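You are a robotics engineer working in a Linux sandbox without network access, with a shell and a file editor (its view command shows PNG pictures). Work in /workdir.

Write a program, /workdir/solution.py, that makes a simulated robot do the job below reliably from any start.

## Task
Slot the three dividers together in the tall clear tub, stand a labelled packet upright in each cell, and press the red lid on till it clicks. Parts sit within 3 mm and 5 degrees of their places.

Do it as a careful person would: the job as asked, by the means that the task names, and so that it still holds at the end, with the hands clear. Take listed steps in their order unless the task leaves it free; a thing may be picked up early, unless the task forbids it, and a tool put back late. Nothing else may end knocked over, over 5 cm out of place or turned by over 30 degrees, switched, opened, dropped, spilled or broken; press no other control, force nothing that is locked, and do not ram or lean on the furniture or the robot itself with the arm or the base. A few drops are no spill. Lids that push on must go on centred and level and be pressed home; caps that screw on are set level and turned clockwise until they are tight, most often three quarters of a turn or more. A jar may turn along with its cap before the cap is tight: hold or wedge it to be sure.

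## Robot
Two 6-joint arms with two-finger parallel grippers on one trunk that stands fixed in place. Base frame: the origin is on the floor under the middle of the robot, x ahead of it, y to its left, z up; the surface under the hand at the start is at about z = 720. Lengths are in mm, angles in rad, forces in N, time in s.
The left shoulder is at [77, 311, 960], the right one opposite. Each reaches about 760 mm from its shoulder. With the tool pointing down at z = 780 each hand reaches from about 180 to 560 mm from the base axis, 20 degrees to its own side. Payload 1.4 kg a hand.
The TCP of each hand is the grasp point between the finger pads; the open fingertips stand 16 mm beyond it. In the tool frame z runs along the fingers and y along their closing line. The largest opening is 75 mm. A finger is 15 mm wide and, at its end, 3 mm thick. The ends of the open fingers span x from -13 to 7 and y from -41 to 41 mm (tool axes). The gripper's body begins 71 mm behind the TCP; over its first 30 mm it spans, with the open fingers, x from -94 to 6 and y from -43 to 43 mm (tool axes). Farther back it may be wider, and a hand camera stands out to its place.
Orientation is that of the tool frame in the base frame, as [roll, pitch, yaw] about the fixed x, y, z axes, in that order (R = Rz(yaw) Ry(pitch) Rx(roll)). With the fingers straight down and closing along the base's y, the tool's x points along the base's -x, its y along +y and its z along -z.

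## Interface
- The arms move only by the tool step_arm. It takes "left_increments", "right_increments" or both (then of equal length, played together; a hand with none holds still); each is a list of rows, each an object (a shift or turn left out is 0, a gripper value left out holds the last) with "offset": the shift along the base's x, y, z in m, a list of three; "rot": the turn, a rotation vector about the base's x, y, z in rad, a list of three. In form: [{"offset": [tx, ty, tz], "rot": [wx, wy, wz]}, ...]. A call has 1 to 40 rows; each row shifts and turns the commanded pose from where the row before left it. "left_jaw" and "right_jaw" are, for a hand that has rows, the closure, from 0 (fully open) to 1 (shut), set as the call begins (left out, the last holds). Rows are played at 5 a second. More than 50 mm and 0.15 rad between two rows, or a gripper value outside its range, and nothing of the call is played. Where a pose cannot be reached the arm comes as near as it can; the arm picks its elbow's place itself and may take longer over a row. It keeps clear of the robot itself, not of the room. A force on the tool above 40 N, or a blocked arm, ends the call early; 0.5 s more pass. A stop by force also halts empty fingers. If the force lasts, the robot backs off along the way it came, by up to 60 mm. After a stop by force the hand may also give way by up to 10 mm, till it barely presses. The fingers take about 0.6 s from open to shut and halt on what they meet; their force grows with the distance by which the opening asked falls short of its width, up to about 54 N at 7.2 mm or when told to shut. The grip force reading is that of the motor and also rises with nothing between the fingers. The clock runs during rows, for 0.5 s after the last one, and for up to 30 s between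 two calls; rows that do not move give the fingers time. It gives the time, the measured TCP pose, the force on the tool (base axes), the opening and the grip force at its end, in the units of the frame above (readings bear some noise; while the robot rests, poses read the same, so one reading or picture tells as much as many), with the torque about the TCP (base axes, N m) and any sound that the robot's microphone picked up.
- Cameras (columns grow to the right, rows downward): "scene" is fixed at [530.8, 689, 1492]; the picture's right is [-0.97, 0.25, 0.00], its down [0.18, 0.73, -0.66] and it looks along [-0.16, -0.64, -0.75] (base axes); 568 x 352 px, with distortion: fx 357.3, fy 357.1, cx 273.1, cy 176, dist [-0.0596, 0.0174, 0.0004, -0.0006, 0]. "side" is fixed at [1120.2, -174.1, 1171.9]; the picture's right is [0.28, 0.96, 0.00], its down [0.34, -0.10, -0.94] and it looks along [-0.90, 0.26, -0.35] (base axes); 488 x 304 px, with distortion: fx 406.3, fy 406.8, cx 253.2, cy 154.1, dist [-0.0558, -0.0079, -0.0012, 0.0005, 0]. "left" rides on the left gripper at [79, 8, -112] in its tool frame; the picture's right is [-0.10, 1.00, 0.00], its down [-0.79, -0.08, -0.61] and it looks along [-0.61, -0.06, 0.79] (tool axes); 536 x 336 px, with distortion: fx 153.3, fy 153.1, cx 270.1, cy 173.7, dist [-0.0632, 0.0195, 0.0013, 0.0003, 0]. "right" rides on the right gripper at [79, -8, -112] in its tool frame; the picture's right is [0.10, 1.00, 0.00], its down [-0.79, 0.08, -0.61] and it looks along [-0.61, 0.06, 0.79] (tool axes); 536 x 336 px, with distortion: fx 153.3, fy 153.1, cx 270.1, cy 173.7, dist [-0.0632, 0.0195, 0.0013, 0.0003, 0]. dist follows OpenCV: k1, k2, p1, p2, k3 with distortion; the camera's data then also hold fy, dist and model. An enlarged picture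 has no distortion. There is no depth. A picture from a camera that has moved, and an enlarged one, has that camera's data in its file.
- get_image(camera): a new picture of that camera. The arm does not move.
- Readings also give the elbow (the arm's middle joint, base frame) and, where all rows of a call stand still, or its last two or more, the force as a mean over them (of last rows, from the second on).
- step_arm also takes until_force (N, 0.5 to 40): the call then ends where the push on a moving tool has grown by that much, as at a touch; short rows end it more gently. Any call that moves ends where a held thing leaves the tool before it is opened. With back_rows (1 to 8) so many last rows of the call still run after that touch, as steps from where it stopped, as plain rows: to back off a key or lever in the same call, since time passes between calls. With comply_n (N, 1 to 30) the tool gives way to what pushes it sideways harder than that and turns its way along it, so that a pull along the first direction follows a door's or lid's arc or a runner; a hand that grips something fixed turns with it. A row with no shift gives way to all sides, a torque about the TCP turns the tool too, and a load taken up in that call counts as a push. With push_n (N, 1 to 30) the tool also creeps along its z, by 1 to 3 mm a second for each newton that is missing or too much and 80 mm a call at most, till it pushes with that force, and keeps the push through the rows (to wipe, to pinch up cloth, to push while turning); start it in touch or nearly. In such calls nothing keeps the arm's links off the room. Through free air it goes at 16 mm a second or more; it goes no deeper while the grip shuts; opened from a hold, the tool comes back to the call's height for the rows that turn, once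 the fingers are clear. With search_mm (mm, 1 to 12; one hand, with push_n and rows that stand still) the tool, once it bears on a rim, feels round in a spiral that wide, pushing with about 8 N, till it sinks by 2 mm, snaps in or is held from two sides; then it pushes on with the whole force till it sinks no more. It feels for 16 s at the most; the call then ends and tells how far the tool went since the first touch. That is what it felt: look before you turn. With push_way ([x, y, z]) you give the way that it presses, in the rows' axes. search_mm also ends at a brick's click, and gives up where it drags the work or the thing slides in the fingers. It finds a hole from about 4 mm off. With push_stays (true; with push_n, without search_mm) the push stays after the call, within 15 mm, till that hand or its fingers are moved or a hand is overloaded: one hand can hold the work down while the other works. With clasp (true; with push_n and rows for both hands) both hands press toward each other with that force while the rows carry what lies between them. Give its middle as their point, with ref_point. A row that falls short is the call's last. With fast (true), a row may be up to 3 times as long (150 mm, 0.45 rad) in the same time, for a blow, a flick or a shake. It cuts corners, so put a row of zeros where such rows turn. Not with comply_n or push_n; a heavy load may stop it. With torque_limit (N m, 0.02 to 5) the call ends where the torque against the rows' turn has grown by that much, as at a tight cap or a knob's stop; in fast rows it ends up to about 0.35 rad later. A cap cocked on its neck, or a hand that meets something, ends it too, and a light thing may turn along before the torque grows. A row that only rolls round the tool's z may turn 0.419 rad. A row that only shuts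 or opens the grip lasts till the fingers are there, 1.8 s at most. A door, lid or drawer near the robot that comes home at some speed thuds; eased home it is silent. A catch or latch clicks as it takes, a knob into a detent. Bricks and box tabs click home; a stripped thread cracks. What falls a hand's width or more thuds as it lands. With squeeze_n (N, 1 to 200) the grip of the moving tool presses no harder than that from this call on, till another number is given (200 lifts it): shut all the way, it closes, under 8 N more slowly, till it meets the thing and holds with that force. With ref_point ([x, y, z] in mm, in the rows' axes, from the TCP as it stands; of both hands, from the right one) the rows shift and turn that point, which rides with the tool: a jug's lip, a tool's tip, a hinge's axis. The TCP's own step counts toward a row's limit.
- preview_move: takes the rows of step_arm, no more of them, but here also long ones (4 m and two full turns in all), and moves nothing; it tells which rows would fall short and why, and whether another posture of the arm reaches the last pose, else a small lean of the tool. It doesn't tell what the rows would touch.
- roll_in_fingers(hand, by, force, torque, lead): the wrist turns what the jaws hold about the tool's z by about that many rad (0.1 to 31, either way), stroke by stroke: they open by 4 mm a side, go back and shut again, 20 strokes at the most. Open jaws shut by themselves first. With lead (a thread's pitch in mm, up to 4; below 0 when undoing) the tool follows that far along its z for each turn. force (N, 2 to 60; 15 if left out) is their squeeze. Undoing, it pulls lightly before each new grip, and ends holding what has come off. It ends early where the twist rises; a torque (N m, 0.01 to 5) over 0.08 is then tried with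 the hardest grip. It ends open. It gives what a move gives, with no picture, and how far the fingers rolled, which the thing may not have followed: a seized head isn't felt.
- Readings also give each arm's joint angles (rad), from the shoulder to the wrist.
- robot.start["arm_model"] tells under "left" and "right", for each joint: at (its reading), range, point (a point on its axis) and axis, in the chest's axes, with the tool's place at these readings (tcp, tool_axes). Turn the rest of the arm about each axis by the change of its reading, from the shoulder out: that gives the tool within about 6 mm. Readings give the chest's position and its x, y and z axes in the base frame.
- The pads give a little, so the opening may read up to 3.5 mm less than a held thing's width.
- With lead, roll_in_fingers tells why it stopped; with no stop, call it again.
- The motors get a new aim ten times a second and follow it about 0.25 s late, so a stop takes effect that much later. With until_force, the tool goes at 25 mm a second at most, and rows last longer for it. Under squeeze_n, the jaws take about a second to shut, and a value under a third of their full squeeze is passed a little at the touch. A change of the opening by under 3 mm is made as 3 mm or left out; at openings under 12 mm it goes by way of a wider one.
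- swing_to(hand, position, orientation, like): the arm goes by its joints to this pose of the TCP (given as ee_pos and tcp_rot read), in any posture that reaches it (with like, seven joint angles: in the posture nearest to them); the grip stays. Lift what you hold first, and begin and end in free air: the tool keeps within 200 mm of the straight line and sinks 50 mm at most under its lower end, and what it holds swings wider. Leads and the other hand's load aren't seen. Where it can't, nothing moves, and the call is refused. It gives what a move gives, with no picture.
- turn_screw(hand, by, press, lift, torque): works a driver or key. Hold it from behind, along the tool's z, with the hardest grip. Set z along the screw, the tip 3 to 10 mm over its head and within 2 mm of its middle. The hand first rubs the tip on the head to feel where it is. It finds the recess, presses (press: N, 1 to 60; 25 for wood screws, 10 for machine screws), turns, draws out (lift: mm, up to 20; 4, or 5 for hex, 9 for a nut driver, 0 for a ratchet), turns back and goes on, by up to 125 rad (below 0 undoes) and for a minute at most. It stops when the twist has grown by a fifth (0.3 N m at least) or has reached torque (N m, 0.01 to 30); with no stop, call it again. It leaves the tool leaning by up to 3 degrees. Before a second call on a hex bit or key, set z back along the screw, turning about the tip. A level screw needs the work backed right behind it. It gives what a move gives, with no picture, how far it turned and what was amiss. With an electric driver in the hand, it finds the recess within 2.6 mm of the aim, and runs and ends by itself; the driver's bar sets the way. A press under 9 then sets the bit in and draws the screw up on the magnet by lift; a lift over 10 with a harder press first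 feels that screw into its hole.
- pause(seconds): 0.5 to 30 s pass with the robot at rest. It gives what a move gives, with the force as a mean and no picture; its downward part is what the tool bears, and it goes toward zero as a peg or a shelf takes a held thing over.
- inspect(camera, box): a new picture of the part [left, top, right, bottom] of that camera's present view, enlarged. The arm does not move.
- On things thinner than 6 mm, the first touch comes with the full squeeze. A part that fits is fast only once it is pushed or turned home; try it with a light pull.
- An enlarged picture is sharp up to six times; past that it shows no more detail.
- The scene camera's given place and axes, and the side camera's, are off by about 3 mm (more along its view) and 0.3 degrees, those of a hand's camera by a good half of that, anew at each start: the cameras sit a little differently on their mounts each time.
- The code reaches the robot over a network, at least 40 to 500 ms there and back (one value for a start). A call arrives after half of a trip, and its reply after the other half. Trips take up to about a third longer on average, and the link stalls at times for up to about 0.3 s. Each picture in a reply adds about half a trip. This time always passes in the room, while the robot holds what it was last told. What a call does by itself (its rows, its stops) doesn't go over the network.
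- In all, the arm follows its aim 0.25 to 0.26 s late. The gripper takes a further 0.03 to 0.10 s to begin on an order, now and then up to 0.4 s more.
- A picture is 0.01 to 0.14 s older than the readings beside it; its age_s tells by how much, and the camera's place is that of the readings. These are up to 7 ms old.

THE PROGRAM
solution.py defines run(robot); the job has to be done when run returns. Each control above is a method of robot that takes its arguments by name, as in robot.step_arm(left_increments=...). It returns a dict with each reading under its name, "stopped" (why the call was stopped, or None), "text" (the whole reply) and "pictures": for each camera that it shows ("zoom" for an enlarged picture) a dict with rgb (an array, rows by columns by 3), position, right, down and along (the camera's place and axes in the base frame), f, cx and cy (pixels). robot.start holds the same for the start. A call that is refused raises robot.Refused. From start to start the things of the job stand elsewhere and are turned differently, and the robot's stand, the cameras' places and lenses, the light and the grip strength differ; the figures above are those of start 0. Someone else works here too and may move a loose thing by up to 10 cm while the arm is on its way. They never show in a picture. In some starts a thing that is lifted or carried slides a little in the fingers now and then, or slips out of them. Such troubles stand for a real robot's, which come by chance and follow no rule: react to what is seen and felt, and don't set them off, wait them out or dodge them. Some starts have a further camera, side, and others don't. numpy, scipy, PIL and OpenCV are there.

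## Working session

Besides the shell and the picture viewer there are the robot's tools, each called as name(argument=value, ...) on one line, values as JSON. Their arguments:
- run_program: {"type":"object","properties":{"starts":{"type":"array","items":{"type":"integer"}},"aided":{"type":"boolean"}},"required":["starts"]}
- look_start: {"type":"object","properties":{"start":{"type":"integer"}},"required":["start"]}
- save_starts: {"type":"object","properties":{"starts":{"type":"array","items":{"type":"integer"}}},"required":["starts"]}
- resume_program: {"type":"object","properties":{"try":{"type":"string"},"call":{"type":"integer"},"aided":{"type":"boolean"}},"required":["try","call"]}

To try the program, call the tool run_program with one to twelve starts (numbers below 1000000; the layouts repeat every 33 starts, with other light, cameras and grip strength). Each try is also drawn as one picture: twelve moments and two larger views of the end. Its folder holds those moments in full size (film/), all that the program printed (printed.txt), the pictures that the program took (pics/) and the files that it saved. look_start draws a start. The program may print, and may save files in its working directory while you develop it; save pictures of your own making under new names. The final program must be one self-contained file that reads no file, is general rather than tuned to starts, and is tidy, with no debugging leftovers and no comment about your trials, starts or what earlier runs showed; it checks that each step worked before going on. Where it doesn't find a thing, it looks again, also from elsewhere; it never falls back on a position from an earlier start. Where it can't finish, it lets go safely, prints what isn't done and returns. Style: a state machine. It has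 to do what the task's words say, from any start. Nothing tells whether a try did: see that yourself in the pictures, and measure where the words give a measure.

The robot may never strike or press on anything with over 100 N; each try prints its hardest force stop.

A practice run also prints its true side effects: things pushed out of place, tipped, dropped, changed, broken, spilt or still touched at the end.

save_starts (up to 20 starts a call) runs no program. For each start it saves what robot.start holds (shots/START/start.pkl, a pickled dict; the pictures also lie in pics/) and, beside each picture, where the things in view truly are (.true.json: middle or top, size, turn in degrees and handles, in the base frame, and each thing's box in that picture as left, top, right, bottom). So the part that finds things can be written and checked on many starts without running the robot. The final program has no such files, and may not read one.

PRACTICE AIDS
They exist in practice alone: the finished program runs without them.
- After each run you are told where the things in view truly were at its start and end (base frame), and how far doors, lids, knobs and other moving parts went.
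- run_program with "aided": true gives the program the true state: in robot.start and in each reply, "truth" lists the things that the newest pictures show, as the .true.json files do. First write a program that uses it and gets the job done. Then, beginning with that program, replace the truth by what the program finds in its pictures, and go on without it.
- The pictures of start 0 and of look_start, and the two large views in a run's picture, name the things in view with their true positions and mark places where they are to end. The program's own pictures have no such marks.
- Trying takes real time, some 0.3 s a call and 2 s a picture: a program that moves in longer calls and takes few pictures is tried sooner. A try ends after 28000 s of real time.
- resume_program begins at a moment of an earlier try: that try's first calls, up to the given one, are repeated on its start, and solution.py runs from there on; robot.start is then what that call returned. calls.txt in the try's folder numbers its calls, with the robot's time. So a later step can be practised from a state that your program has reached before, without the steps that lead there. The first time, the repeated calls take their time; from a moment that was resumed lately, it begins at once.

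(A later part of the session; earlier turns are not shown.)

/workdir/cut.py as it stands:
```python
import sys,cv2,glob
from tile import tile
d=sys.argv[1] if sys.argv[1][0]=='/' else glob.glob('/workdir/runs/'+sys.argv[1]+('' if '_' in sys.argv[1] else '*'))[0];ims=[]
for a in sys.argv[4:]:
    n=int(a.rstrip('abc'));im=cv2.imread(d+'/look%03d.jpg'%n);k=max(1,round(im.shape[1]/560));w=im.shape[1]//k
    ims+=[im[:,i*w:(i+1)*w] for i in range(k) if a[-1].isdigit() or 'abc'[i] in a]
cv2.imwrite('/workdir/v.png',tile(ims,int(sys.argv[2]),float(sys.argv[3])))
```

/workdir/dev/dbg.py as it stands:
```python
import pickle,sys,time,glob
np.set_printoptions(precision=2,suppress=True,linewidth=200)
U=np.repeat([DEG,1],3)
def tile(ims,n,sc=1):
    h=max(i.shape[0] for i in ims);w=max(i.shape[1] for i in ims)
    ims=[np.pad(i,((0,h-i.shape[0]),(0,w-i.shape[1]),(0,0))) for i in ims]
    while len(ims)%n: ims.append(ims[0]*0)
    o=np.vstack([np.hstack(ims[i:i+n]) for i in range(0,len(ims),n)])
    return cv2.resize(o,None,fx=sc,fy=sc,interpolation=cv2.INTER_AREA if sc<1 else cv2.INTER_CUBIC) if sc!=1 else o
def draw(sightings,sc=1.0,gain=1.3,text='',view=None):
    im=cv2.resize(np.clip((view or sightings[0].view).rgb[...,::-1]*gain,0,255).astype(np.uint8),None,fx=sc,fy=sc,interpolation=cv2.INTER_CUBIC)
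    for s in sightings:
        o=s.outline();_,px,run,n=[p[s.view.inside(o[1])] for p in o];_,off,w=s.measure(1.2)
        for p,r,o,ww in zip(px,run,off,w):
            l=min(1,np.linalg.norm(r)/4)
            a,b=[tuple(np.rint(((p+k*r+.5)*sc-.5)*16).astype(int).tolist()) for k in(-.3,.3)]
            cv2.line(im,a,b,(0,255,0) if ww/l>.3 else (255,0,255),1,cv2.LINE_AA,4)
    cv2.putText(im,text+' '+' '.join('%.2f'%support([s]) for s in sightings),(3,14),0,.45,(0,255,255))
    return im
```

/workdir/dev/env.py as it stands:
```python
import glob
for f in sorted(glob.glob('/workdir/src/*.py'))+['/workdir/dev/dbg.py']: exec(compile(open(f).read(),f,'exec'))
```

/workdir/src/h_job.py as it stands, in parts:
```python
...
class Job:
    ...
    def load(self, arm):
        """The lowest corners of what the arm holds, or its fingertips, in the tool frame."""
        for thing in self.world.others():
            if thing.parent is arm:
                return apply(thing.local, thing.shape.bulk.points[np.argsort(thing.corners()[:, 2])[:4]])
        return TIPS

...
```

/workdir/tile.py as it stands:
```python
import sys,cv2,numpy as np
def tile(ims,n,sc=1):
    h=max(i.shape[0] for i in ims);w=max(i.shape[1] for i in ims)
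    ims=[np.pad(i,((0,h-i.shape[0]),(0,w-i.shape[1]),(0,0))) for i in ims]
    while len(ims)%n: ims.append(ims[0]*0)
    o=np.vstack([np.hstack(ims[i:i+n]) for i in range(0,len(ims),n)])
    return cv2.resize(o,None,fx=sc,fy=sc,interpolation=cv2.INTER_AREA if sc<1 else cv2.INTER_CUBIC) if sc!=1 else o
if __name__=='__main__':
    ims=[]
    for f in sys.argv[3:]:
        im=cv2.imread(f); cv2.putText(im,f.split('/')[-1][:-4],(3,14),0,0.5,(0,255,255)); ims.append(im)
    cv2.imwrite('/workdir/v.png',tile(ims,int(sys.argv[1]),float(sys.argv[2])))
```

run_program(starts=[2,3,8], aided=true)

```text
start 2: the program ran to its end; ended at 738 s after 544 calls; force stops 0; side effects: none; picture: runs/012_start2/film.png
truly, at the start (base frame, mm): tall clear tub middle [432.0, -92.0, 770.0], turned -88.0 degrees; short divider middle [414.0, 60.0, 766.0], turned -14.0 degrees; long divider middle [420.0, 87.0, 766.0], turned -14.0 degrees; long divider middle [407.0, 32.0, 766.0], turned -14.0 degrees; yellow label packet middle [305.0, -34.0, 764.0], turned 117.0 degrees; yellow label packet middle [434.0, -366.0, 764.0], turned 8.0 degrees; yellow label packet middle [319.0, -218.0, 764.0], turned -42.0 degrees; yellow label packet middle [515.0, -333.0, 764.0], turned 41.0 degrees; yellow label packet middle [593.0, -60.0, 764.0], turned -168.0 degrees; yellow label packet middle [410.0, -274.0, 764.0], turned 86.0 degrees; red tub lid middle [421.0, 322.0, 736.0], turned 169.0 degrees; flour scoop middle [600.0, -230.0, 736.0], turned -86.0 degrees; divider rest middle [414.0, 60.0, 734.0], turned -104.0 degrees; small zip bag middle [582.0, 32.0, 722.0]; kitchen scale tare button middle [674.0, -115.0, 739.0], slid to -0.0 (shut 0.0, open 2.0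)
truly, at the end (base frame, mm): tall clear tub middle [431.0, -91.0, 770.0], turned -88.0 degrees; short divider middle [431.0, -91.0, 756.0], turned 2.0 degrees; long divider middle [411.0, -91.0, 756.0], turned -88.0 degrees; long divider middle [451.0, -90.0, 756.0], turned 92.0 degrees; yellow label packet middle [465.0, -52.0, 768.0], turned 92.0 degrees; yellow label packet middle [393.0, -127.0, 768.0], turned 92.0 degrees; yellow label packet middle [389.0, -55.0, 768.0], turned 92.0 degrees; yellow label packet middle [471.0, -125.0, 768.0], turned 92.0 degrees; yellow label packet middle [430.0, -54.0, 768.0], turned -88.0 degrees; yellow label packet middle [431.0, -126.0, 768.0], turned 92.0 degrees; red tub lid middle [432.0, -91.0, 828.0], turned 92.0 degrees; divider rest middle [413.0, 58.0, 734.0], turned -105.0 degrees; small zip bag middle [582.0, 32.0, 722.0]; flour scoop middle [600.0, -230.0, 736.0], turned -86.0 degrees; kitchen scale tare button middle [674.0, -115.0, 739.0], slid to -0.0 (shut 0.0, open 2.0); small zip bag middle [580.0, 142.0, 722.0]
truly, parts that move: kitchen scale tare button slides from 0 (shut) to 2 (open) mm: -0 at the start, -0 to -0 on the way, -0 at the end
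et 0.00 (s0.00/0 r0.00/0 l0.00/0) err [-0.7  0.1 -4.1] yaw -0.4 tilt 0.2/0 | tub 0.64 (s0.66/170 r0.70/89 l0.57/173) err [-0.5  1.6 -0.1] yaw -0.5 tilt 0.1/0
       misfit [ 0.1  0.1  0.1 -0.3  0.4 -3.3] gap 2.3 F [0.5, 0.0, 2.6] slid [ 0.   0.   0.  -1.6  0.  -2. ]
RELEASE c502 634s
CHECK c505 637s
  look 102 c508 1.2s packet 0.39 (s0.31/10 r0.46/23 l0.12/7) err [-1.   0.4 -1.8] yaw 0.0 tilt 0.9/0 | tub 0.64 (s0.64/182 r0.79/101 l0.54/187) err [-0.4  1.5 -0.1] yaw -0.4 tilt 0.1/0
       misfit [-0.1  0.8  0.5  0.5  0.6 -2. ] gap 74.9 F [-0.4, 0.3, -3.2] slid 
CHOOSE c508 640s
APPROACH c508 640s lid left cost 0.9 at [419. 322.] grasp [ 0.  0. 33.] tilt 30 to [ 0.  0. 91.]
  look 103 c515 0.3s lid 0.91 (s0.86/83 r0.82/28 l0.92/58) err [-1.8  0.5 -0.1] yaw 0.2 tilt 0.1/0
GRIP c515 651s
  look 104 c519 0.2s lid 0.88 (s0.84/69 r0.81/28 l0.89/73) err [-1.9  0.5 -0.2] yaw 0.3 tilt 0.1/0
       settle 1.4 -1.3 -> 1.4 -1.3 in 0
       settle 0.5 -2.0 -> 0.5 -2.0 in 0
LIFT c521 659s
  look 105 c525 0.3s lid 0.93 (s0.90/70 r0.82/22 l0.91/64) err [-2.   0.1 -0.1] yaw 0.2 tilt 0.7/1
       misfit [  0.5  -0.5  77.6 411.7   0.4  17.9] gap 13.2 F [-1.1, 0.4, -3.8] slid [-0.1  0.3 -0.   1.2  0.   2. ]
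CARRY c525 664s
  look 106 c529 0.5s lid 0.91 (s0.85/61 r0.90/60 l0.90/63) err [-1.8  1.6  0.5] yaw -0.4 tilt 0.7/1 | tub 0.86 (s0.81/132 r0.88/165 l0.84/75) err [-1.4  1.6 -0.1] yaw 0.2 tilt 0.1/0
       misfit [ 0.2 -0.7 -0.6  1.1 -0.6 14.9] gap 13.2 F [-8.4, 7.8, -1.5] slid [-0.2  0.5 -0.   1.2  0.   2.1]
INSERT c529 673s
       settle 2.3 -3.1 -> 0.7 0.6 in 2
  look 107 c534 0.5s lid 0.91 (s0.85/62 r0.90/60 l0.91/63) err [-1.   1.5  0.2] yaw 0.0 tilt 0.6/0 | tub 0.87 (s0.81/133 r0.89/163 l0.84/72) err [-1.3  1.6 -0.1] yaw 0.2 tilt 0.1/0
       misfit [ 0.5 -0.5 -0.2 -0.1 -0.2 18.7] gap 13.2 F [-6.4, 5.2, -1.5] slid [-0.2  0.5 -0.   1.2  0.   2.1]
  look 108 c538 0.5s lid 0.91 (s0.85/62 r0.90/62 l0.90/63) err [-1.4  1.   0.8] yaw 0.3 tilt 0.1/0 | tub 0.86 (s0.80/120 r0.88/160 l0.86/73) err [-1.1  1.5 -0.1] yaw 0.3 tilt 0.1/0
       misfit [ 0.1 -0.1  0.  -0.5 -0.6  6.3] gap 13.2 F [4.1, -3.4, 1.6] slid [-0.3  0.3 -0.   1.2 -0.   2. ]
RELEASE c538 682s
CHECK c541 686s
  look 109 c544 0.5s lid 0.92 (s0.88/60 r0.90/69 l0.91/73) err [-1.6  1.   1.1] yaw 0.1 tilt 0.3/0 | tub 0.84 (s0.80/115 r0.86/160 l0.80/40) err [-0.8  1.2 -0.1] yaw 0.2 tilt 0.1/0
       misfit [ 0.3 -0.2 -0.1 -0.2 -0.2  2.6] gap 74.9 F [-5.5, 4.7, -3.2] slid 
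CHOOSE c544 688s
PRESS c544 688s
END c544 688s

start 3: the program ran to its end; ended at 769 s after 572 calls; force stops 0; side effects: none; picture: runs/012_start3/film.png
truly, at the start (base frame, mm): tall clear tub middle [426.0, -84.0, 770.0], turned -75.0 degrees; short divider middle [400.0, 58.0, 766.0], turned 0.0 degrees; long divider middle [400.0, 86.0, 766.0], turned 0.0 degrees; long divider middle [401.0, 30.0, 766.0], turned 0.0 degrees; yellow label packet middle [338.0, -213.0, 764.0], turned 151.0 degrees; yellow label packet middle [324.0, -282.0, 764.0], turned 38.0 degrees; yellow label packet middle [399.0, -279.0, 764.0], turned -88.0 degrees; yellow label packet middle [510.0, -226.0, 764.0], turned 55.0 degrees; yellow label packet middle [408.0, -359.0, 764.0], turned -170.0 degrees; yellow label packet middle [296.0, -110.0, 764.0], turned 37.0 degrees; red tub lid middle [403.0, 269.0, 736.0], turned 33.0 degrees; flour scoop middle [600.0, -230.0, 736.0], turned -86.0 degrees; divider rest middle [400.0, 58.0, 734.0], turned -90.0 degrees; small zip bag middle [585.0, 252.0, 722.0]; kitchen scale tare button middle [674.0, -115.0, 739.0], slid to -0.0 (shut 0.0, open 2.0); clear tub middle [651.0, 539.0, 747.0], turned -90.0 degrees
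truly, at the end (base frame, mm): tall clear tub middle [425.0, -76.0, 770.0], turned -75.0 degrees; short divider middle [425.0, -76.0, 756.0], turned 15.0 degrees; long divider middle [406.0, -81.0, 756.0], turned 105.0 degrees; long divider middle [444.0, -71.0, 756.0], turned 105.0 degrees; yellow label packet middle [419.0, -36.0, 768.0], turned -74.0 degrees; yellow label packet middle [476.0, -96.0, 768.0], turned 105.0 degrees; yellow label packet middle [432.0, -110.0, 768.0], turned -75.0 degrees; yellow label packet middle [395.0, -120.0, 768.0], turned 105.0 degrees; yellow label packet middle [453.0, -29.0, 768.0], turned -75.0 degrees; yellow label packet middle [377.0, -49.0, 768.0], turned 105.0 degrees; red tub lid middle [426.0, -77.0, 828.0], turned -74.0 degrees; divider rest middle [400.0, 57.0, 734.0], turned -90.0 degrees; small zip bag middle [582.0, 32.0, 722.0]; flour scoop middle [600.0, -230.0, 736.0], turned -86.0 degrees; kitchen scale tare button middle [674.0, -115.0, 739.0], slid to -0.0 (shut 0.0, open 2.0); small zip bag middle [580.0, 142.0, 722.0]
truly, parts that move: kitchen scale tare button slides from 0 (shut) to 2 (open) mm: -0 at the start, -0 to -0 on the way, -0 at the end
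0.07/23 r0.63/34 l0.10/17) err [ 8.1 -1.2 -0.1] yaw -0.1 tilt 0.1/0 | tub 0.55 (s0.19/169 r0.82/105 l0.69/198) err [ 8.2  0.1 -0.1] yaw 0.5 tilt 0.1/0
       misfit [ 0.2  0.1 -0.5  0.8  0.  -0.3] gap 74.9 F [1.8, 1.7, -1.7] slid 
CHOOSE c528 661s
APPROACH c528 662s lid left cost 0.2 at [407. 263.] grasp [ 0.  0. 33.] tilt 20 to [ 0.  0. 91.]
  look 106 c535 0.3s lid 0.91 (s0.90/83 r0.81/34 l0.90/80) err [ 3.3 -4.8  1.2] yaw -0.2 tilt 0.2/0
GRIP c535 673s
  look 107 c539 0.3s lid 0.89 (s0.88/70 r0.80/32 l0.87/71) err [ 3.3 -4.7  1. ] yaw -0.2 tilt 0.1/0
       settle 0.6 -0.4 -> 0.6 -0.4 in 0
       settle 1.1 -0.8 -> 1.1 -0.8 in 0
LIFT c541 679s
  look 108 c545 0.3s lid 0.93 (s0.90/69 r0.84/26 l0.90/67) err [ 4.1 -3.9  0.5] yaw -0.2 tilt 0.4/0
       misfit [  -0.1    0.6  107.3 -335.6   65.2   19. ] gap 13.3 F [-0.5, 1.0, -3.1] slid [-0.2  0.5 -0.1  1.2  0.3  0.2]
CARRY c545 683s
  look 109 c549 0.6s lid 0.92 (s0.88/47 r0.90/63 l0.89/64) err [ 4.2 -2.5  0.5] yaw -0.4 tilt 0.4/0 | tub 0.84 (s0.71/91 r0.90/155 l0.83/54) err [ 4.4 -3.  -0.1] yaw 0.4 tilt 0.1/0
       misfit [-0.3  0.3  0.2 -2.6  0.4 15.9] gap 13.3 F [-8.1, 7.4, -0.9] slid [-0.3  0.6 -0.1  1.3  0.2  0.2]
INSERT c549 692s
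       settle 2.9 -2.1 -> 2.2 -2.0 in 5
  look 110 c557 0.5s lid 0.92 (s0.88/48 r0.90/64 l0.89/64) err [ 4.1 -2.7  0.4] yaw 0.5 tilt 0.7/1 | tub 0.84 (s0.71/93 r0.90/156 l0.83/55) err [ 4.5 -3.2 -0.1] yaw 0.5 tilt 0.1/0
       misfit [-0.7  0.1  0.  -1.8 -1.  15.8] gap 13.3 F [-1.5, 1.8, 0.2] slid [-0.4  0.6 -0.1  1.3  0.2  0.2]
       settle 2.1 -2.2 -> 0.9 0.6 in 2
  look 111 c562 0.5s lid 0.92 (s0.88/48 r0.90/63 l0.89/64) err [ 4.1 -2.3 -0.1] yaw 0.4 tilt 0.5/0 | tub 0.84 (s0.71/91 r0.90/155 l0.82/62) err [ 4.5 -3.3 -0.1] yaw 0.5 tilt 0.1/0
       misfit [-0.4 -0.4 -0.1  0.3  0.5 18.3] gap 13.3 F [2.7, -3.5, 0.6] slid [-0.4  0.6 -0.1  1.3  0.2  0.2]
  look 112 c566 0.5s lid 0.93 (s0.88/47 r0.91/64 l0.90/65) err [ 3.9 -2.2  0.4] yaw -0.3 tilt 0.1/0 | tub 0.86 (s0.70/77 r0.92/157 l0.84/54) err [ 4.6 -3.3 -0.1] yaw 0.5 tilt 0.1/0
       misfit [-0.1 -0.1  0.2  0.1  0.3  1.7] gap 13.3 F [3.5, -3.3, 6.4] slid [-0.4  0.6 -0.1  1.3  0.1  0.5]
RELEASE c566 709s
CHECK c569 713s
  look 113 c572 0.5s lid 0.92 (s0.88/55 r0.90/71 l0.90/70) err [ 3.9 -2.4  0.7] yaw -0.3 tilt 0.1/0 | tub 0.85 (s0.70/77 r0.91/157 l0.82/42) err [ 4.7 -3.4 -0.1] yaw 0.5 tilt 0.1/0
       misfit [-0.1 -0.1  0.2  0.1  0.2  2.1] gap 74.9 F [0.1, -0.1, 0.0] slid 
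CHOOSE c572 715s
PRESS c572 715s
END c572 715s

start 8: the program ran to its end; ended at 812 s after 563 calls; force stops 0; side effects: none; picture: runs/012_start8/film.png
truly, at the start (base frame, mm): tall clear tub middle [521.0, -98.0, 770.0], turned -97.0 degrees; short divider middle [447.0, 61.0, 766.0], turned 14.0 degrees; long divider middle [440.0, 88.0, 766.0], turned 14.0 degrees; long divider middle [453.0, 33.0, 766.0], turned 14.0 degrees; yellow label packet middle [359.0, -68.0, 764.0], turned -64.0 degrees; yellow label packet middle [435.0, -230.0, 764.0], turned 114.0 degrees; yellow label packet middle [358.0, -288.0, 764.0], turned 95.0 degrees; yellow label packet middle [457.0, -323.0, 764.0], turned 54.0 degrees; yellow label packet middle [572.0, -249.0, 764.0], turned -102.0 degrees; yellow label packet middle [519.0, -316.0, 764.0], turned 85.0 degrees; red tub lid middle [544.0, 241.0, 738.0], turned 36.0 degrees; divider rest middle [447.0, 61.0, 734.0], turned -76.0 degrees; small zip bag middle [630.0, 142.0, 722.0]; small zip bag middle [632.0, 32.0, 722.0]; small zip bag middle [639.0, 250.0, 722.0]
truly, at the end (base frame, mm): tall clear tub middle [516.0, -100.0, 770.0], turned -98.0 degrees; short divider middle [516.0, -100.0, 756.0], turned -8.0 degrees; long divider middle [496.0, -97.0, 756.0], turned 82.0 degrees; long divider middle [534.0, -103.0, 756.0], turned 82.0 degrees; yellow label packet middle [518.0, -64.0, 768.0], turned -98.0 degrees; yellow label packet middle [479.0, -60.0, 768.0], turned -98.0 degrees; yellow label packet middle [509.0, -135.0, 768.0], turned 82.0 degrees; yellow label packet middle [550.0, -139.0, 768.0], turned 82.0 degrees; yellow label packet middle [557.0, -69.0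, 768.0], turned -98.0 degrees; yellow label packet middle [473.0, -129.0, 768.0], turned 82.0 degrees; red tub lid middle [544.0, 241.0, 738.0], turned 36.0 degrees; small zip bag middle [632.0, 32.0, 722.0]; divider rest middle [447.0, 59.0, 734.0], turned -76.0 degrees; kitchen scale tare button middle [724.0, -115.0, 739.0], slid to -0.0 (shut 0.0, open 2.0); flour scoop middle [650.0, -230.0, 736.0], turned -86.0 degrees; small zip bag middle [630.0, 142.0, 722.0]
truly, parts that move: kitchen scale tare button slides from 0 (shut) to 2 (open) mm: -0 at the start, -0 to -0 on the way, -0 at the end
3 103.7] gap 2.1 F [-9.4, -2.0, -1.5] slid [ 0.   0.   0.  -1.2  0.  -0.9]
INSERT c516 678s
       settle 7.9 -1.3 -> 2.2 -3.3 in 5
  look 99 c524 0.7s MISSING packet 0.00 (s0.00/0 r0.00/0 l0.00/0) err [-1.8  1.2  1.1] yaw -0.5 tilt 0.4/1 | tub 0.59 (s0.71/180 r0.51/84 l0.49/192) err [-2.4  0.4 -0.2] yaw -0.4 tilt 0.2/0
       misfit [  0.3   0.   -0.1  -1.5   2.4 101.2] gap 2.1 F [1.2, 0.2, -0.7] slid [ 0.   0.   0.  -1.2  0.  -0.9]
       settle 2.6 -3.8 -> 0.9 -0.1 in 3
  look 100 c530 0.7s MISSING packet 0.00 (s0.00/0 r0.00/0 l0.00/0) err [-1.2  1.1  0.5] yaw -0.4 tilt 0.2/1 | tub 0.59 (s0.70/185 r0.55/90 l0.47/189) err [-2.4  0.4 -0.2] yaw -0.3 tilt 0.2/0
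       misfit [ -0.3  -0.2  -0.1  -0.   -0.5 104.5] gap 2.1 F [7.0, 1.9, 1.5] slid [ 0.   0.   0.  -1.2  0.  -0.9]
       settle 6.0 -8.6 -> 3.9 -3.4 in 5
  look 101 c539 0.8s MISSING packet 0.00 (s0.00/0 r0.00/0 l0.00/0) err [-1.6  0.  -0.1] yaw -0.5 tilt 0.5/1 | tub 0.61 (s0.67/163 r0.71/85 l0.48/190) err [-2.4  0.5 -0.2] yaw -0.3 tilt 0.2/0
       misfit [ 0.3  0.1 -0.2 -2.8  3.  69.9] gap 2.1 F [-2.7, -1.1, -1.8] slid [ 0.   0.   0.  -1.2  0.  -0.9]
       settle 4.0 -4.1 -> 0.9 1.7 in 5
  look 102 c547 0.7s MISSING packet 0.00 (s0.00/0 r0.00/0 l0.00/0) err [-2.1 -0.5 -0.9] yaw -0.4 tilt 0.5/0 | tub 0.61 (s0.68/167 r0.72/89 l0.49/191) err [-2.3  0.4 -0.2] yaw -0.3 tilt 0.2/0
       misfit [-0.2 -0.6 -0.1  0.7 -0.4 76.1] gap 2.1 F [1.0, -0.3, 2.2] slid [ 0.   0.   0.  -1.2  0.  -0.9]
       settle 4.4 -2.3 -> 0.6 -0.6 in 2
  look 103 c553 0.9s MISSING packet 0.00 (s0.00/0 r0.00/0 l0.00/0) err [-2.  -0.9 -0.1] yaw -0.4 tilt 0.1/0 | tub 0.60 (s0.59/147 r0.79/91 l0.50/188) err [-2.4  0.4 -0.2] yaw -0.3 tilt 0.2/0
       misfit [-0.1 -0.2 -0.   0.2 -0.7 13. ] gap 2.1 F [2.1, 0.8, -0.7] slid [ 0.   0.   0.  -1.2  0.  -0.9]
  look 104 c557 0.7s MISSING packet 0.00 (s0.00/0 r0.00/0 l0.00/0) err [-1.7 -0.9 -1.3] yaw -0.3 tilt 0.3/1 | tub 0.55 (s0.55/144 r0.60/98 l0.50/185) err [-2.3  0.5 -0.2] yaw -0.4 tilt 0.2/0
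       misfit [ 0.2 -0.1  0.  -0.3  2.3 -1.3] gap 2.1 F [0.5, -0.7, 3.2] slid [ 0.   0.   0.  -1.2  0.  -0.9]
RELEASE c557 729s
CHECK c560 733s
  look 105 c563 0.6s packet 0.56 (s0.50/14 r0.62/33 l0.00/5) err [-1.9 -0.2 -0.6] yaw -0.2 tilt 0.7/0 | tub 0.60 (s0.63/151 r0.76/106 l0.48/193) err [-2.3  0.5 -0.2] yaw -0.3 tilt 0.2/0
       misfit [-0.7  0.1  0.1  0.1  1.9 -0.5] gap 75.0 F [-2.8, -0.6, -2.2] slid 
CHOOSE c563 736s
Not finished: could not reach to put the lid in its place
END c563 737s
```

```bash
cd /workdir && grep -E "^(APPROACH|  look)" runs/012_start3/printed.txt | sed -E 's/ yaw [-0-9.]+ tilt [0-9./]+//g; s/ c[0-9]+ [0-9.]+s//' | cut -c1-200 | sed -n '1,62p'
```

```text
  look 1 short 0.75 (s0.75/36) err [ 7.5 -6.5 -0. ] | long d 0.82 (s0.82/45) err [ 6.9 -6.2 -0. ] | long d 0.78 (s0.78/40) err [ 7.3 -6.6  0. ]
  look 2 lid 0.89 (s0.89/83) err [ 7.4 -5.6 -0.4]
  look 3 packet 0.81 (s0.81/27) err [ 8.2 -2.6  0. ]
  look 4 packet 0.73 (s0.73/27) err [ 7.4 -3.5  0. ]
  look 5 packet 0.79 (s0.79/27) err [ 7.3 -2.8  0. ]
  look 6 packet 0.78 (s0.78/40) err [ 8.  -2.5 -0. ]
  look 7 packet 0.72 (s0.72/50) err [ 8.6 -4.4 -0. ]
  look 8 packet 0.73 (s0.73/27) err [ 8.6 -3.5  0. ]
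  look 9 short 0.76 (s0.76/16 r0.53/7) err [ 8.1 -4.7  0. ] | long d 0.84 (s0.83/21 r0.72/16) err [ 7.4 -4.6  0. ] | long d 0.83 (s0.79/18 r0.71/10) err [ 7.9 -4.8  0. ] | packet 0.72 (s0.67/9 r0.62/1
  look 10 short 0.79 (s0.76/16 l0.64/9) err [ 7.4 -4.5 -0. ] | long d 0.81 (s0.83/21 l0.63/14) err [ 6.8 -4.4  0. ] | long d 0.79 (s0.79/18 l0.68/19) err [ 7.3 -4.5 -0. ] | packet 0.68 (s0.68/9 l0.00/
  look 11 tub 0.74 (s0.51/249 r0.77/325 l0.91/245) err [ 6.6 -3.5 -0.2]
  look 12 tub 0.71 (s0.53/188 r0.84/238) err [ 6.3 -2.6 -0.2] | short 0.81 (s0.73/21 r0.78/19) err [ 6.6 -3.6  0.1] | long d 0.75 (s0.76/22 r0.67/32) err [ 5.9 -3.5  0.1] | long d 0.79 (s0.73/22 r0.75
  look 13 tub 0.80 (s0.73/212 r0.88/165) err [ 5.5 -2.3 -0.2] | short 0.77 (s0.76/25 r0.65/12) err [ 5.6 -3.1  0. ] | long d 0.86 (s0.82/33 r0.80/22) err [ 4.9 -3.   0.1] | long d 0.79 (s0.79/29 r0.65
  look 14 tub 0.82 (s0.81/79 r0.81/327) err [ 5.4 -2.4 -0.2] | short 0.77 (s0.76/25 r0.69/24) err [ 5.7 -3.2  0. ] | long d 0.72 (s0.77/33 r0.65/47) err [ 5.1 -3.2  0.1] | long d 0.80 (s0.79/29 r0.74/
  look 15 tub 0.69 (s0.57/212 r0.81/204) err [ 5.3 -2.4 -0.2] | short 0.69 (s0.75/25 r0.59/31) err [ 5.9 -3.2  0.1] | long d 0.80 (s0.76/33 r0.78/35) err [ 5.3 -3.1  0.1] | long d 0.81 (s0.77/27 r0.77
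  look 16 tub 0.74 (s0.61/213 l0.85/232) err [ 5.1 -2.6 -0.2] | short 0.83 (s0.75/26 l0.82/31) err [ 5.4 -3.1 -0. ] | long d 0.82 (s0.82/33 l0.77/39) err [ 4.8 -3.1 -0. ] | long d 0.85 (s0.78/28 l0.84
  look 17 tub 0.74 (s0.54/213 l0.92/226) err [ 4.6 -2.5 -0.2] | short 0.81 (s0.75/26 l0.78/24) err [ 4.6 -3.  -0. ] | long d 0.86 (s0.81/33 l0.84/35) err [ 3.8 -3.  -0. ] | long d 0.87 (s0.79/30 l0.87
  look 18 tub 0.72 (s0.64/213 l0.79/212) err [ 4.6 -2.4 -0.2] | short 0.80 (s0.75/26 l0.77/27) err [ 4.7 -3.  -0. ] | long d 0.87 (s0.80/33 l0.87/34) err [ 3.8 -3.  -0. ] | long d 0.81 (s0.79/30 l0.72
  look 19 tub 0.72 (s0.57/213 l0.86/213) err [ 4.6 -2.5 -0.2] | short 0.75 (s0.76/26 l0.69/34) err [ 4.8 -2.9 -0.1] | long d 0.78 (s0.82/33 l0.68/37) err [ 3.9 -2.9 -0.1] | long d 0.86 (s0.80/29 l0.84
APPROACH short divider right cost 0.2 at [405.  55.] grasp [ 0.  0. 60.] tilt 15 to [0. 0. 4.]
  look 20 short 0.77 (s0.64/43 r0.81/43 l0.75/26) err [ 4.8 -3.  -0.1]
  look 21 short 0.75 (s0.60/39 r0.80/46 l0.73/25) err [ 4.8 -3.  -0.1]
  look 22 short 0.67 (s0.59/51 r0.78/40 l0.60/59) err [ 4.4 -2.7  0.6]
  look 23 short 0.67 (s0.44/34 r0.78/37 l0.68/58) err [ 3.7 -2.7  0.1] | tub 0.77 (s0.45/164 r0.81/216 l0.94/218) err [ 4.7 -2.  -0.2]
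  look 24 short 0.65 (s0.43/34 r0.76/36 l0.65/58) err [ 3.6 -2.6  0.4] | tub 0.76 (s0.43/165 r0.80/213 l0.94/227) err [ 4.8 -1.9 -0.2]
  look 25 short 0.65 (s0.34/32 r0.78/37 l0.68/58) err [ 3.7 -2.7 -0.4] | tub 0.77 (s0.46/159 r0.82/230 l0.94/195) err [ 4.6 -1.9 -0.2]
  look 26 short 0.68 (s0.48/17 r0.62/16 l0.76/15) err [ 4.7 -1.9 -0.3] | tub 0.70 (s0.39/135 r0.78/246 l0.84/134) err [ 4.6 -1.6 -0.2]
  look 27 short 0.72 (s0.44/25 r0.75/42 l0.79/22) err [ 5.  -1.9 -0.2] | tub 0.72 (s0.39/152 r0.81/262 l0.87/167) err [ 4.7 -1.7 -0.2]
APPROACH long divider right cost 0.3 at [405.  27.] grasp [24.  0. 60.] tilt 15 to [  0. -20.   4.]
  look 28 long d 0.75 (s0.70/51 r0.86/38 l0.62/43) err [ 4.  -2.5 -0.3]
  look 29 long d 0.75 (s0.67/45 r0.85/38 l0.64/42) err [ 3.9 -2.5 -0.4]
  look 30 long d 0.72 (s0.73/57 r0.82/43 l0.57/63) err [ 4.6 -2.5 -0.1]
  look 31 long d 0.65 (s0.50/45 r0.65/42 l0.75/29) err [ 5.3 -2.7 -0.4] | tub 0.69 (s0.39/223 r0.79/160 l0.89/234) err [ 4.9 -1.4 -0.2]
  look 32 long d 0.63 (s0.49/45 r0.61/42 l0.74/29) err [ 4.9 -2.9  0. ] | tub 0.68 (s0.37/227 r0.80/164 l0.88/231) err [ 5.  -1.2 -0.2]
  look 33 long d 0.62 (s0.45/44 r0.67/42 l0.70/30) err [ 5.7 -2.6  0.3] | tub 0.68 (s0.37/222 r0.81/172 l0.87/232) err [ 5.1 -1.6 -0.2]
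  look 34 long d 0.55 (s0.25/26 r0.81/21 l0.36/2) err [ 5.2 -2.  -0.2] | tub 0.69 (s0.36/164 r0.74/189 l0.90/185) err [ 5.1 -1.1 -0.2]
  look 35 long d 0.66 (s0.35/34 r0.85/31 l0.75/11) err [ 4.8 -1.2  0.1] | tub 0.67 (s0.32/195 r0.77/200 l0.88/216) err [ 5.2 -1.  -0.2]
APPROACH long divider right cost 0.5 at [405.  82.] grasp [-30.   0.  60.] tilt 20 to [ 0. 20.  4.]
  look 36 long d 0.60 (s0.72/53 r0.87/40 l0.21/52) err [ 4.5 -3.2 -0.1]
  look 37 long d 0.60 (s0.69/49 r0.87/46 l0.19/51) err [ 4.4 -3.1 -0.1]
  look 38 long d 0.71 (s0.75/62 r0.84/32 l0.55/65) err [ 3.6 -2.7 -1.5]
  look 39 long d 0.59 (s0.31/22 r0.51/29 l0.76/32) err [ 5.8 -1.9 -0.8] | tub 0.69 (s0.30/151 r0.80/185 l0.86/216) err [ 5.3 -0.8 -0.2]
  look 40 long d 0.66 (s0.33/21 r0.68/29 l0.77/32) err [ 5.2 -1.9 -0.1] | tub 0.68 (s0.26/147 r0.79/192 l0.85/211) err [ 5.4 -0.5 -0.2]
  look 41 long d 0.66 (s0.35/21 r0.67/28 l0.75/32) err [ 5.8 -2.  -0.1] | tub 0.68 (s0.26/146 r0.79/195 l0.86/209) err [ 5.2  0.  -0.2]
  look 42 long d 0.64 (s0.24/22 r0.75/30 l0.72/35) err [ 6.  -1.4 -0.2] | tub 0.69 (s0.21/137 r0.81/207 l0.85/213) err [ 5.6 -0.6 -0.2]
  look 43 long d 0.67 (s0.31/21 r0.74/29 l0.73/34) err [ 5.4 -1.9  0.2] | tub 0.69 (s0.23/138 r0.81/208 l0.86/214) err [ 5.2 -0.1 -0.2]
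  look 44 long d 0.65 (s0.25/20 r0.74/29 l0.72/35) err [ 5.7 -1.2 -0.9] | tub 0.69 (s0.22/138 r0.81/207 l0.85/221) err [ 5.6 -0.4 -0.2]
  look 45 long d 0.46 (s0.05/14 r0.57/7 l0.64/15) err [ 6.2 -3.1 -0.8] | tub 0.73 (s0.29/94 r0.82/177 l0.84/198) err [ 5.8 -1.7 -0.2]
  look 46 long d 0.60 (s0.14/22 r0.77/32 l0.70/20) err [ 6.2 -3.4 -0.6] | tub 0.68 (s0.23/136 r0.81/239 l0.80/212) err [ 5.8 -1.4 -0.2]
APPROACH packet right cost 0.0 at [ 403. -282.] grasp [ 0.  0. 88.] tilt 10 to [-36.   0.   4.]
  look 47 packet 0.77 (s0.73/27 r0.74/53 l0.00/0) err [ 4.2 -2.9  0.4]
  look 48 packet 0.75 (s0.73/21 r0.71/54 l0.00/0) err [ 4.1 -2.9  0.3]
  look 49 MISSING packet 0.00 (s0.00/0 r0.00/0 l0.00/0) err [ 4.  -2.6 -0.4]
  look 50 MISSING packet 0.00 (s0.00/0 r0.00/0 l0.00/0) err [ 5.4 -2.4 -0.1] | tub 0.59 (s0.22/176 r0.72/160 l0.81/197) err [ 5.8 -0.9 -0.2]
  look 51 MISSING packet 0.00 (s0.00/0 r0.00/0 l0.00/0) err [ 6.1 -2.2  0.3] | tub 0.60 (s0.21/178 r0.73/161 l0.82/194) err [ 6.1 -1.1 -0.2]
  look 52 MISSING packet 0.00 (s0.00/0 r0.00/0 l0.00/0) err [ 6.1 -2.  -0.4] | tub 0.61 (s0.18/167 r0.77/173 l0.81/205) err [ 6.  -0.8 -0.2]
  look 53 MISSING packet 0.00 (s0.00/0 r0.00/0 l0.00/0) err [ 5.8 -2.1 -0.5] | tub 0.64 (s0.18/129 r0.77/180 l0.80/213) err [ 6.1 -0.9 -0.2]
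  look 54 MISSING packet 0.00 (s0.00/0 r0.00/0 l0.00/0) err [ 6.2 -1.6 -0.4] | tub 0.65 (s0.18/124 r0.78/181 l0.81/213) err [ 6.2 -1.  -0.2]
  look 55 packet 0.40 (s0.03/24 r0.60/40 l0.37/14) err [ 6.3 -0.3 -0.5] | tub 0.62 (s0.17/134 r0.71/202 l0.80/219) err [ 6.1 -0.6 -0.2]
APPROACH packet right cost 0.0 at [ 343. -216.] grasp [ 0.  0. 88.] tilt 10 to [36.  0.  4.]
  look 56 packet 0.79 (s0.72/23 r0.79/53 l0.00/0) err [ 4.4 -3.1 -0.1]
  look 57 packet 0.76 (s0.22/4 r0.79/54 l0.00/0) err [ 3.2 -2.3 -0.2]
```

```bash
cd /workdir && rm -f v.png; python3 cut.py 012_start3 2 1 19a 36c 46a 46b
```

```text
(no output)
```

View /workdir/v.png

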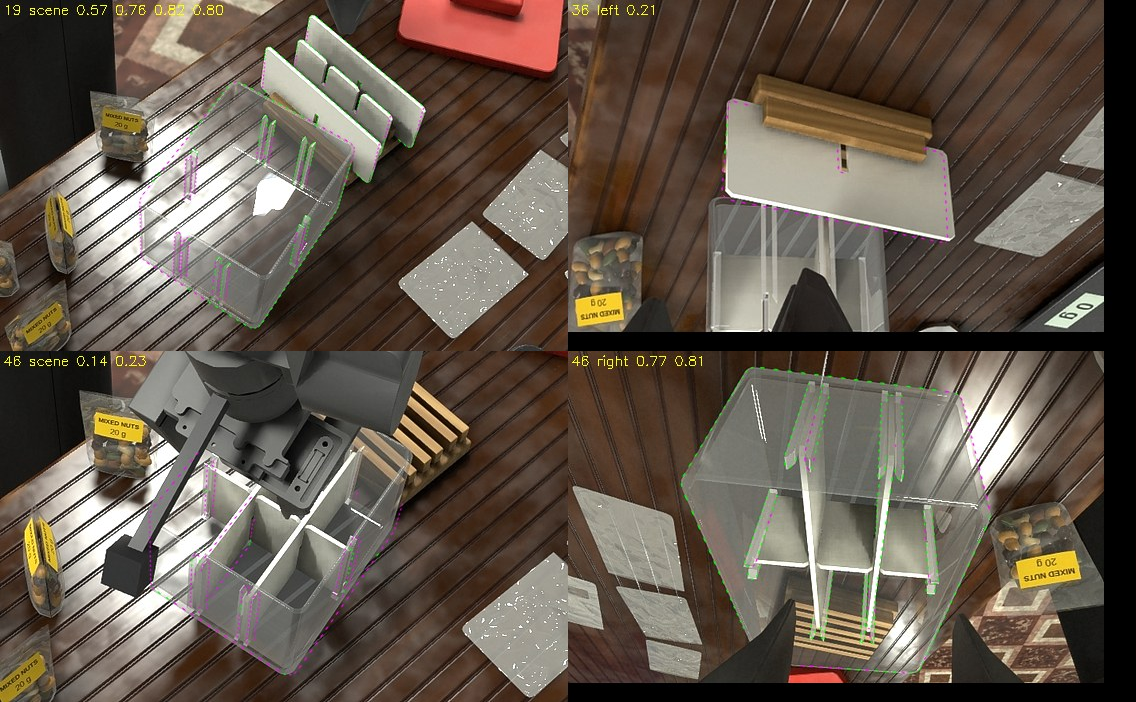

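```bash
cd /workdir && cat > t7.py <<'E'
exec(open('dev/env.py').read())
L=pickle.load(open('runs/012_start3/log.pkl','rb'))
for i in range(64,230,1):
    n,k,r=L[i]
    if n=='step_arm' and (i<72 or i%5==0): print(i,r['clock'],list(k)[0][:5],r['left_ee_pos'],r['left_tcp_rot'],r['left_joint angles'])
E
python3 t7.py
```

```text
66 104.5 left_ [389.0, 15.8, 943.2] [2.786, 0.422, 1.19] [0.703, 0.267, 0.0, 1.726, 0.661, 1.314, -1.107]
67 111.2 left_ [285.6, 364.9, 1023.3] [3.122, 0.51, 2.109] [-0.463, -0.185, 0.0, 1.819, 1.445, 1.065, -1.475]
68 116.3 right [285.2, 364.8, 1023.1] [3.124, 0.51, 2.108] [-0.463, -0.185, 0.0, 1.819, 1.445, 1.063, -1.475]
69 125.0 right [284.9, 364.8, 1023.1] [3.126, 0.512, 2.11] [-0.464, -0.185, 0.0, 1.82, 1.445, 1.063, -1.475]
70 128.5 right [284.7, 364.8, 1023.1] [3.126, 0.512, 2.11] [-0.464, -0.185, 0.0, 1.822, 1.447, 1.063, -1.475]
80 137.7 right [284.4, 364.7, 1022.9] [3.127, 0.511, 2.112] [-0.464, -0.187, 0.0, 1.822, 1.447, 1.063, -1.477]
140 215.4 right [283.0, 364.1, 1022.3] [3.131, 0.513, 2.112] [-0.466, -0.19, 0.0, 1.827, 1.449, 1.059, -1.478]
145 221.9 right [282.9, 364.1, 1022.3] [3.131, 0.513, 2.112] [-0.466, -0.19, 0.0, 1.827, 1.449, 1.059, -1.478]
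150 228.5 right [282.8, 364.0, 1022.3] [3.131, 0.513, 2.112] [-0.466, -0.19, 0.0, 1.827, 1.45, 1.059, -1.478]
155 237.1 right [282.8, 364.0, 1022.3] [3.131, 0.515, 2.112] [-0.466, -0.19, 0.0, 1.827, 1.45, 1.059, -1.478]
160 241.0 right [282.7, 364.0, 1022.4] [3.131, 0.515, 2.112] [-0.466, -0.19, 0.0, 1.827, 1.45, 1.059, -1.478]
165 252.0 right [282.7, 363.9, 1022.4] [3.131, 0.515, 2.112] [-0.466, -0.19, 0.0, 1.827, 1.45, 1.059, -1.48]
175 266.1 right [282.6, 363.8, 1022.5] [3.131, 0.515, 2.112] [-0.466, -0.192, 0.0, 1.827, 1.45, 1.058, -1.48]
185 275.2 right [282.5, 363.7, 1022.8] [3.131, 0.515, 2.112] [-0.468, -0.192, 0.0, 1.827, 1.45, 1.058, -1.48]
195 283.8 right [282.5, 363.7, 1022.8] [3.131, 0.515, 2.112] [-0.468, -0.192, 0.0, 1.827, 1.45, 1.058, -1.48]
```

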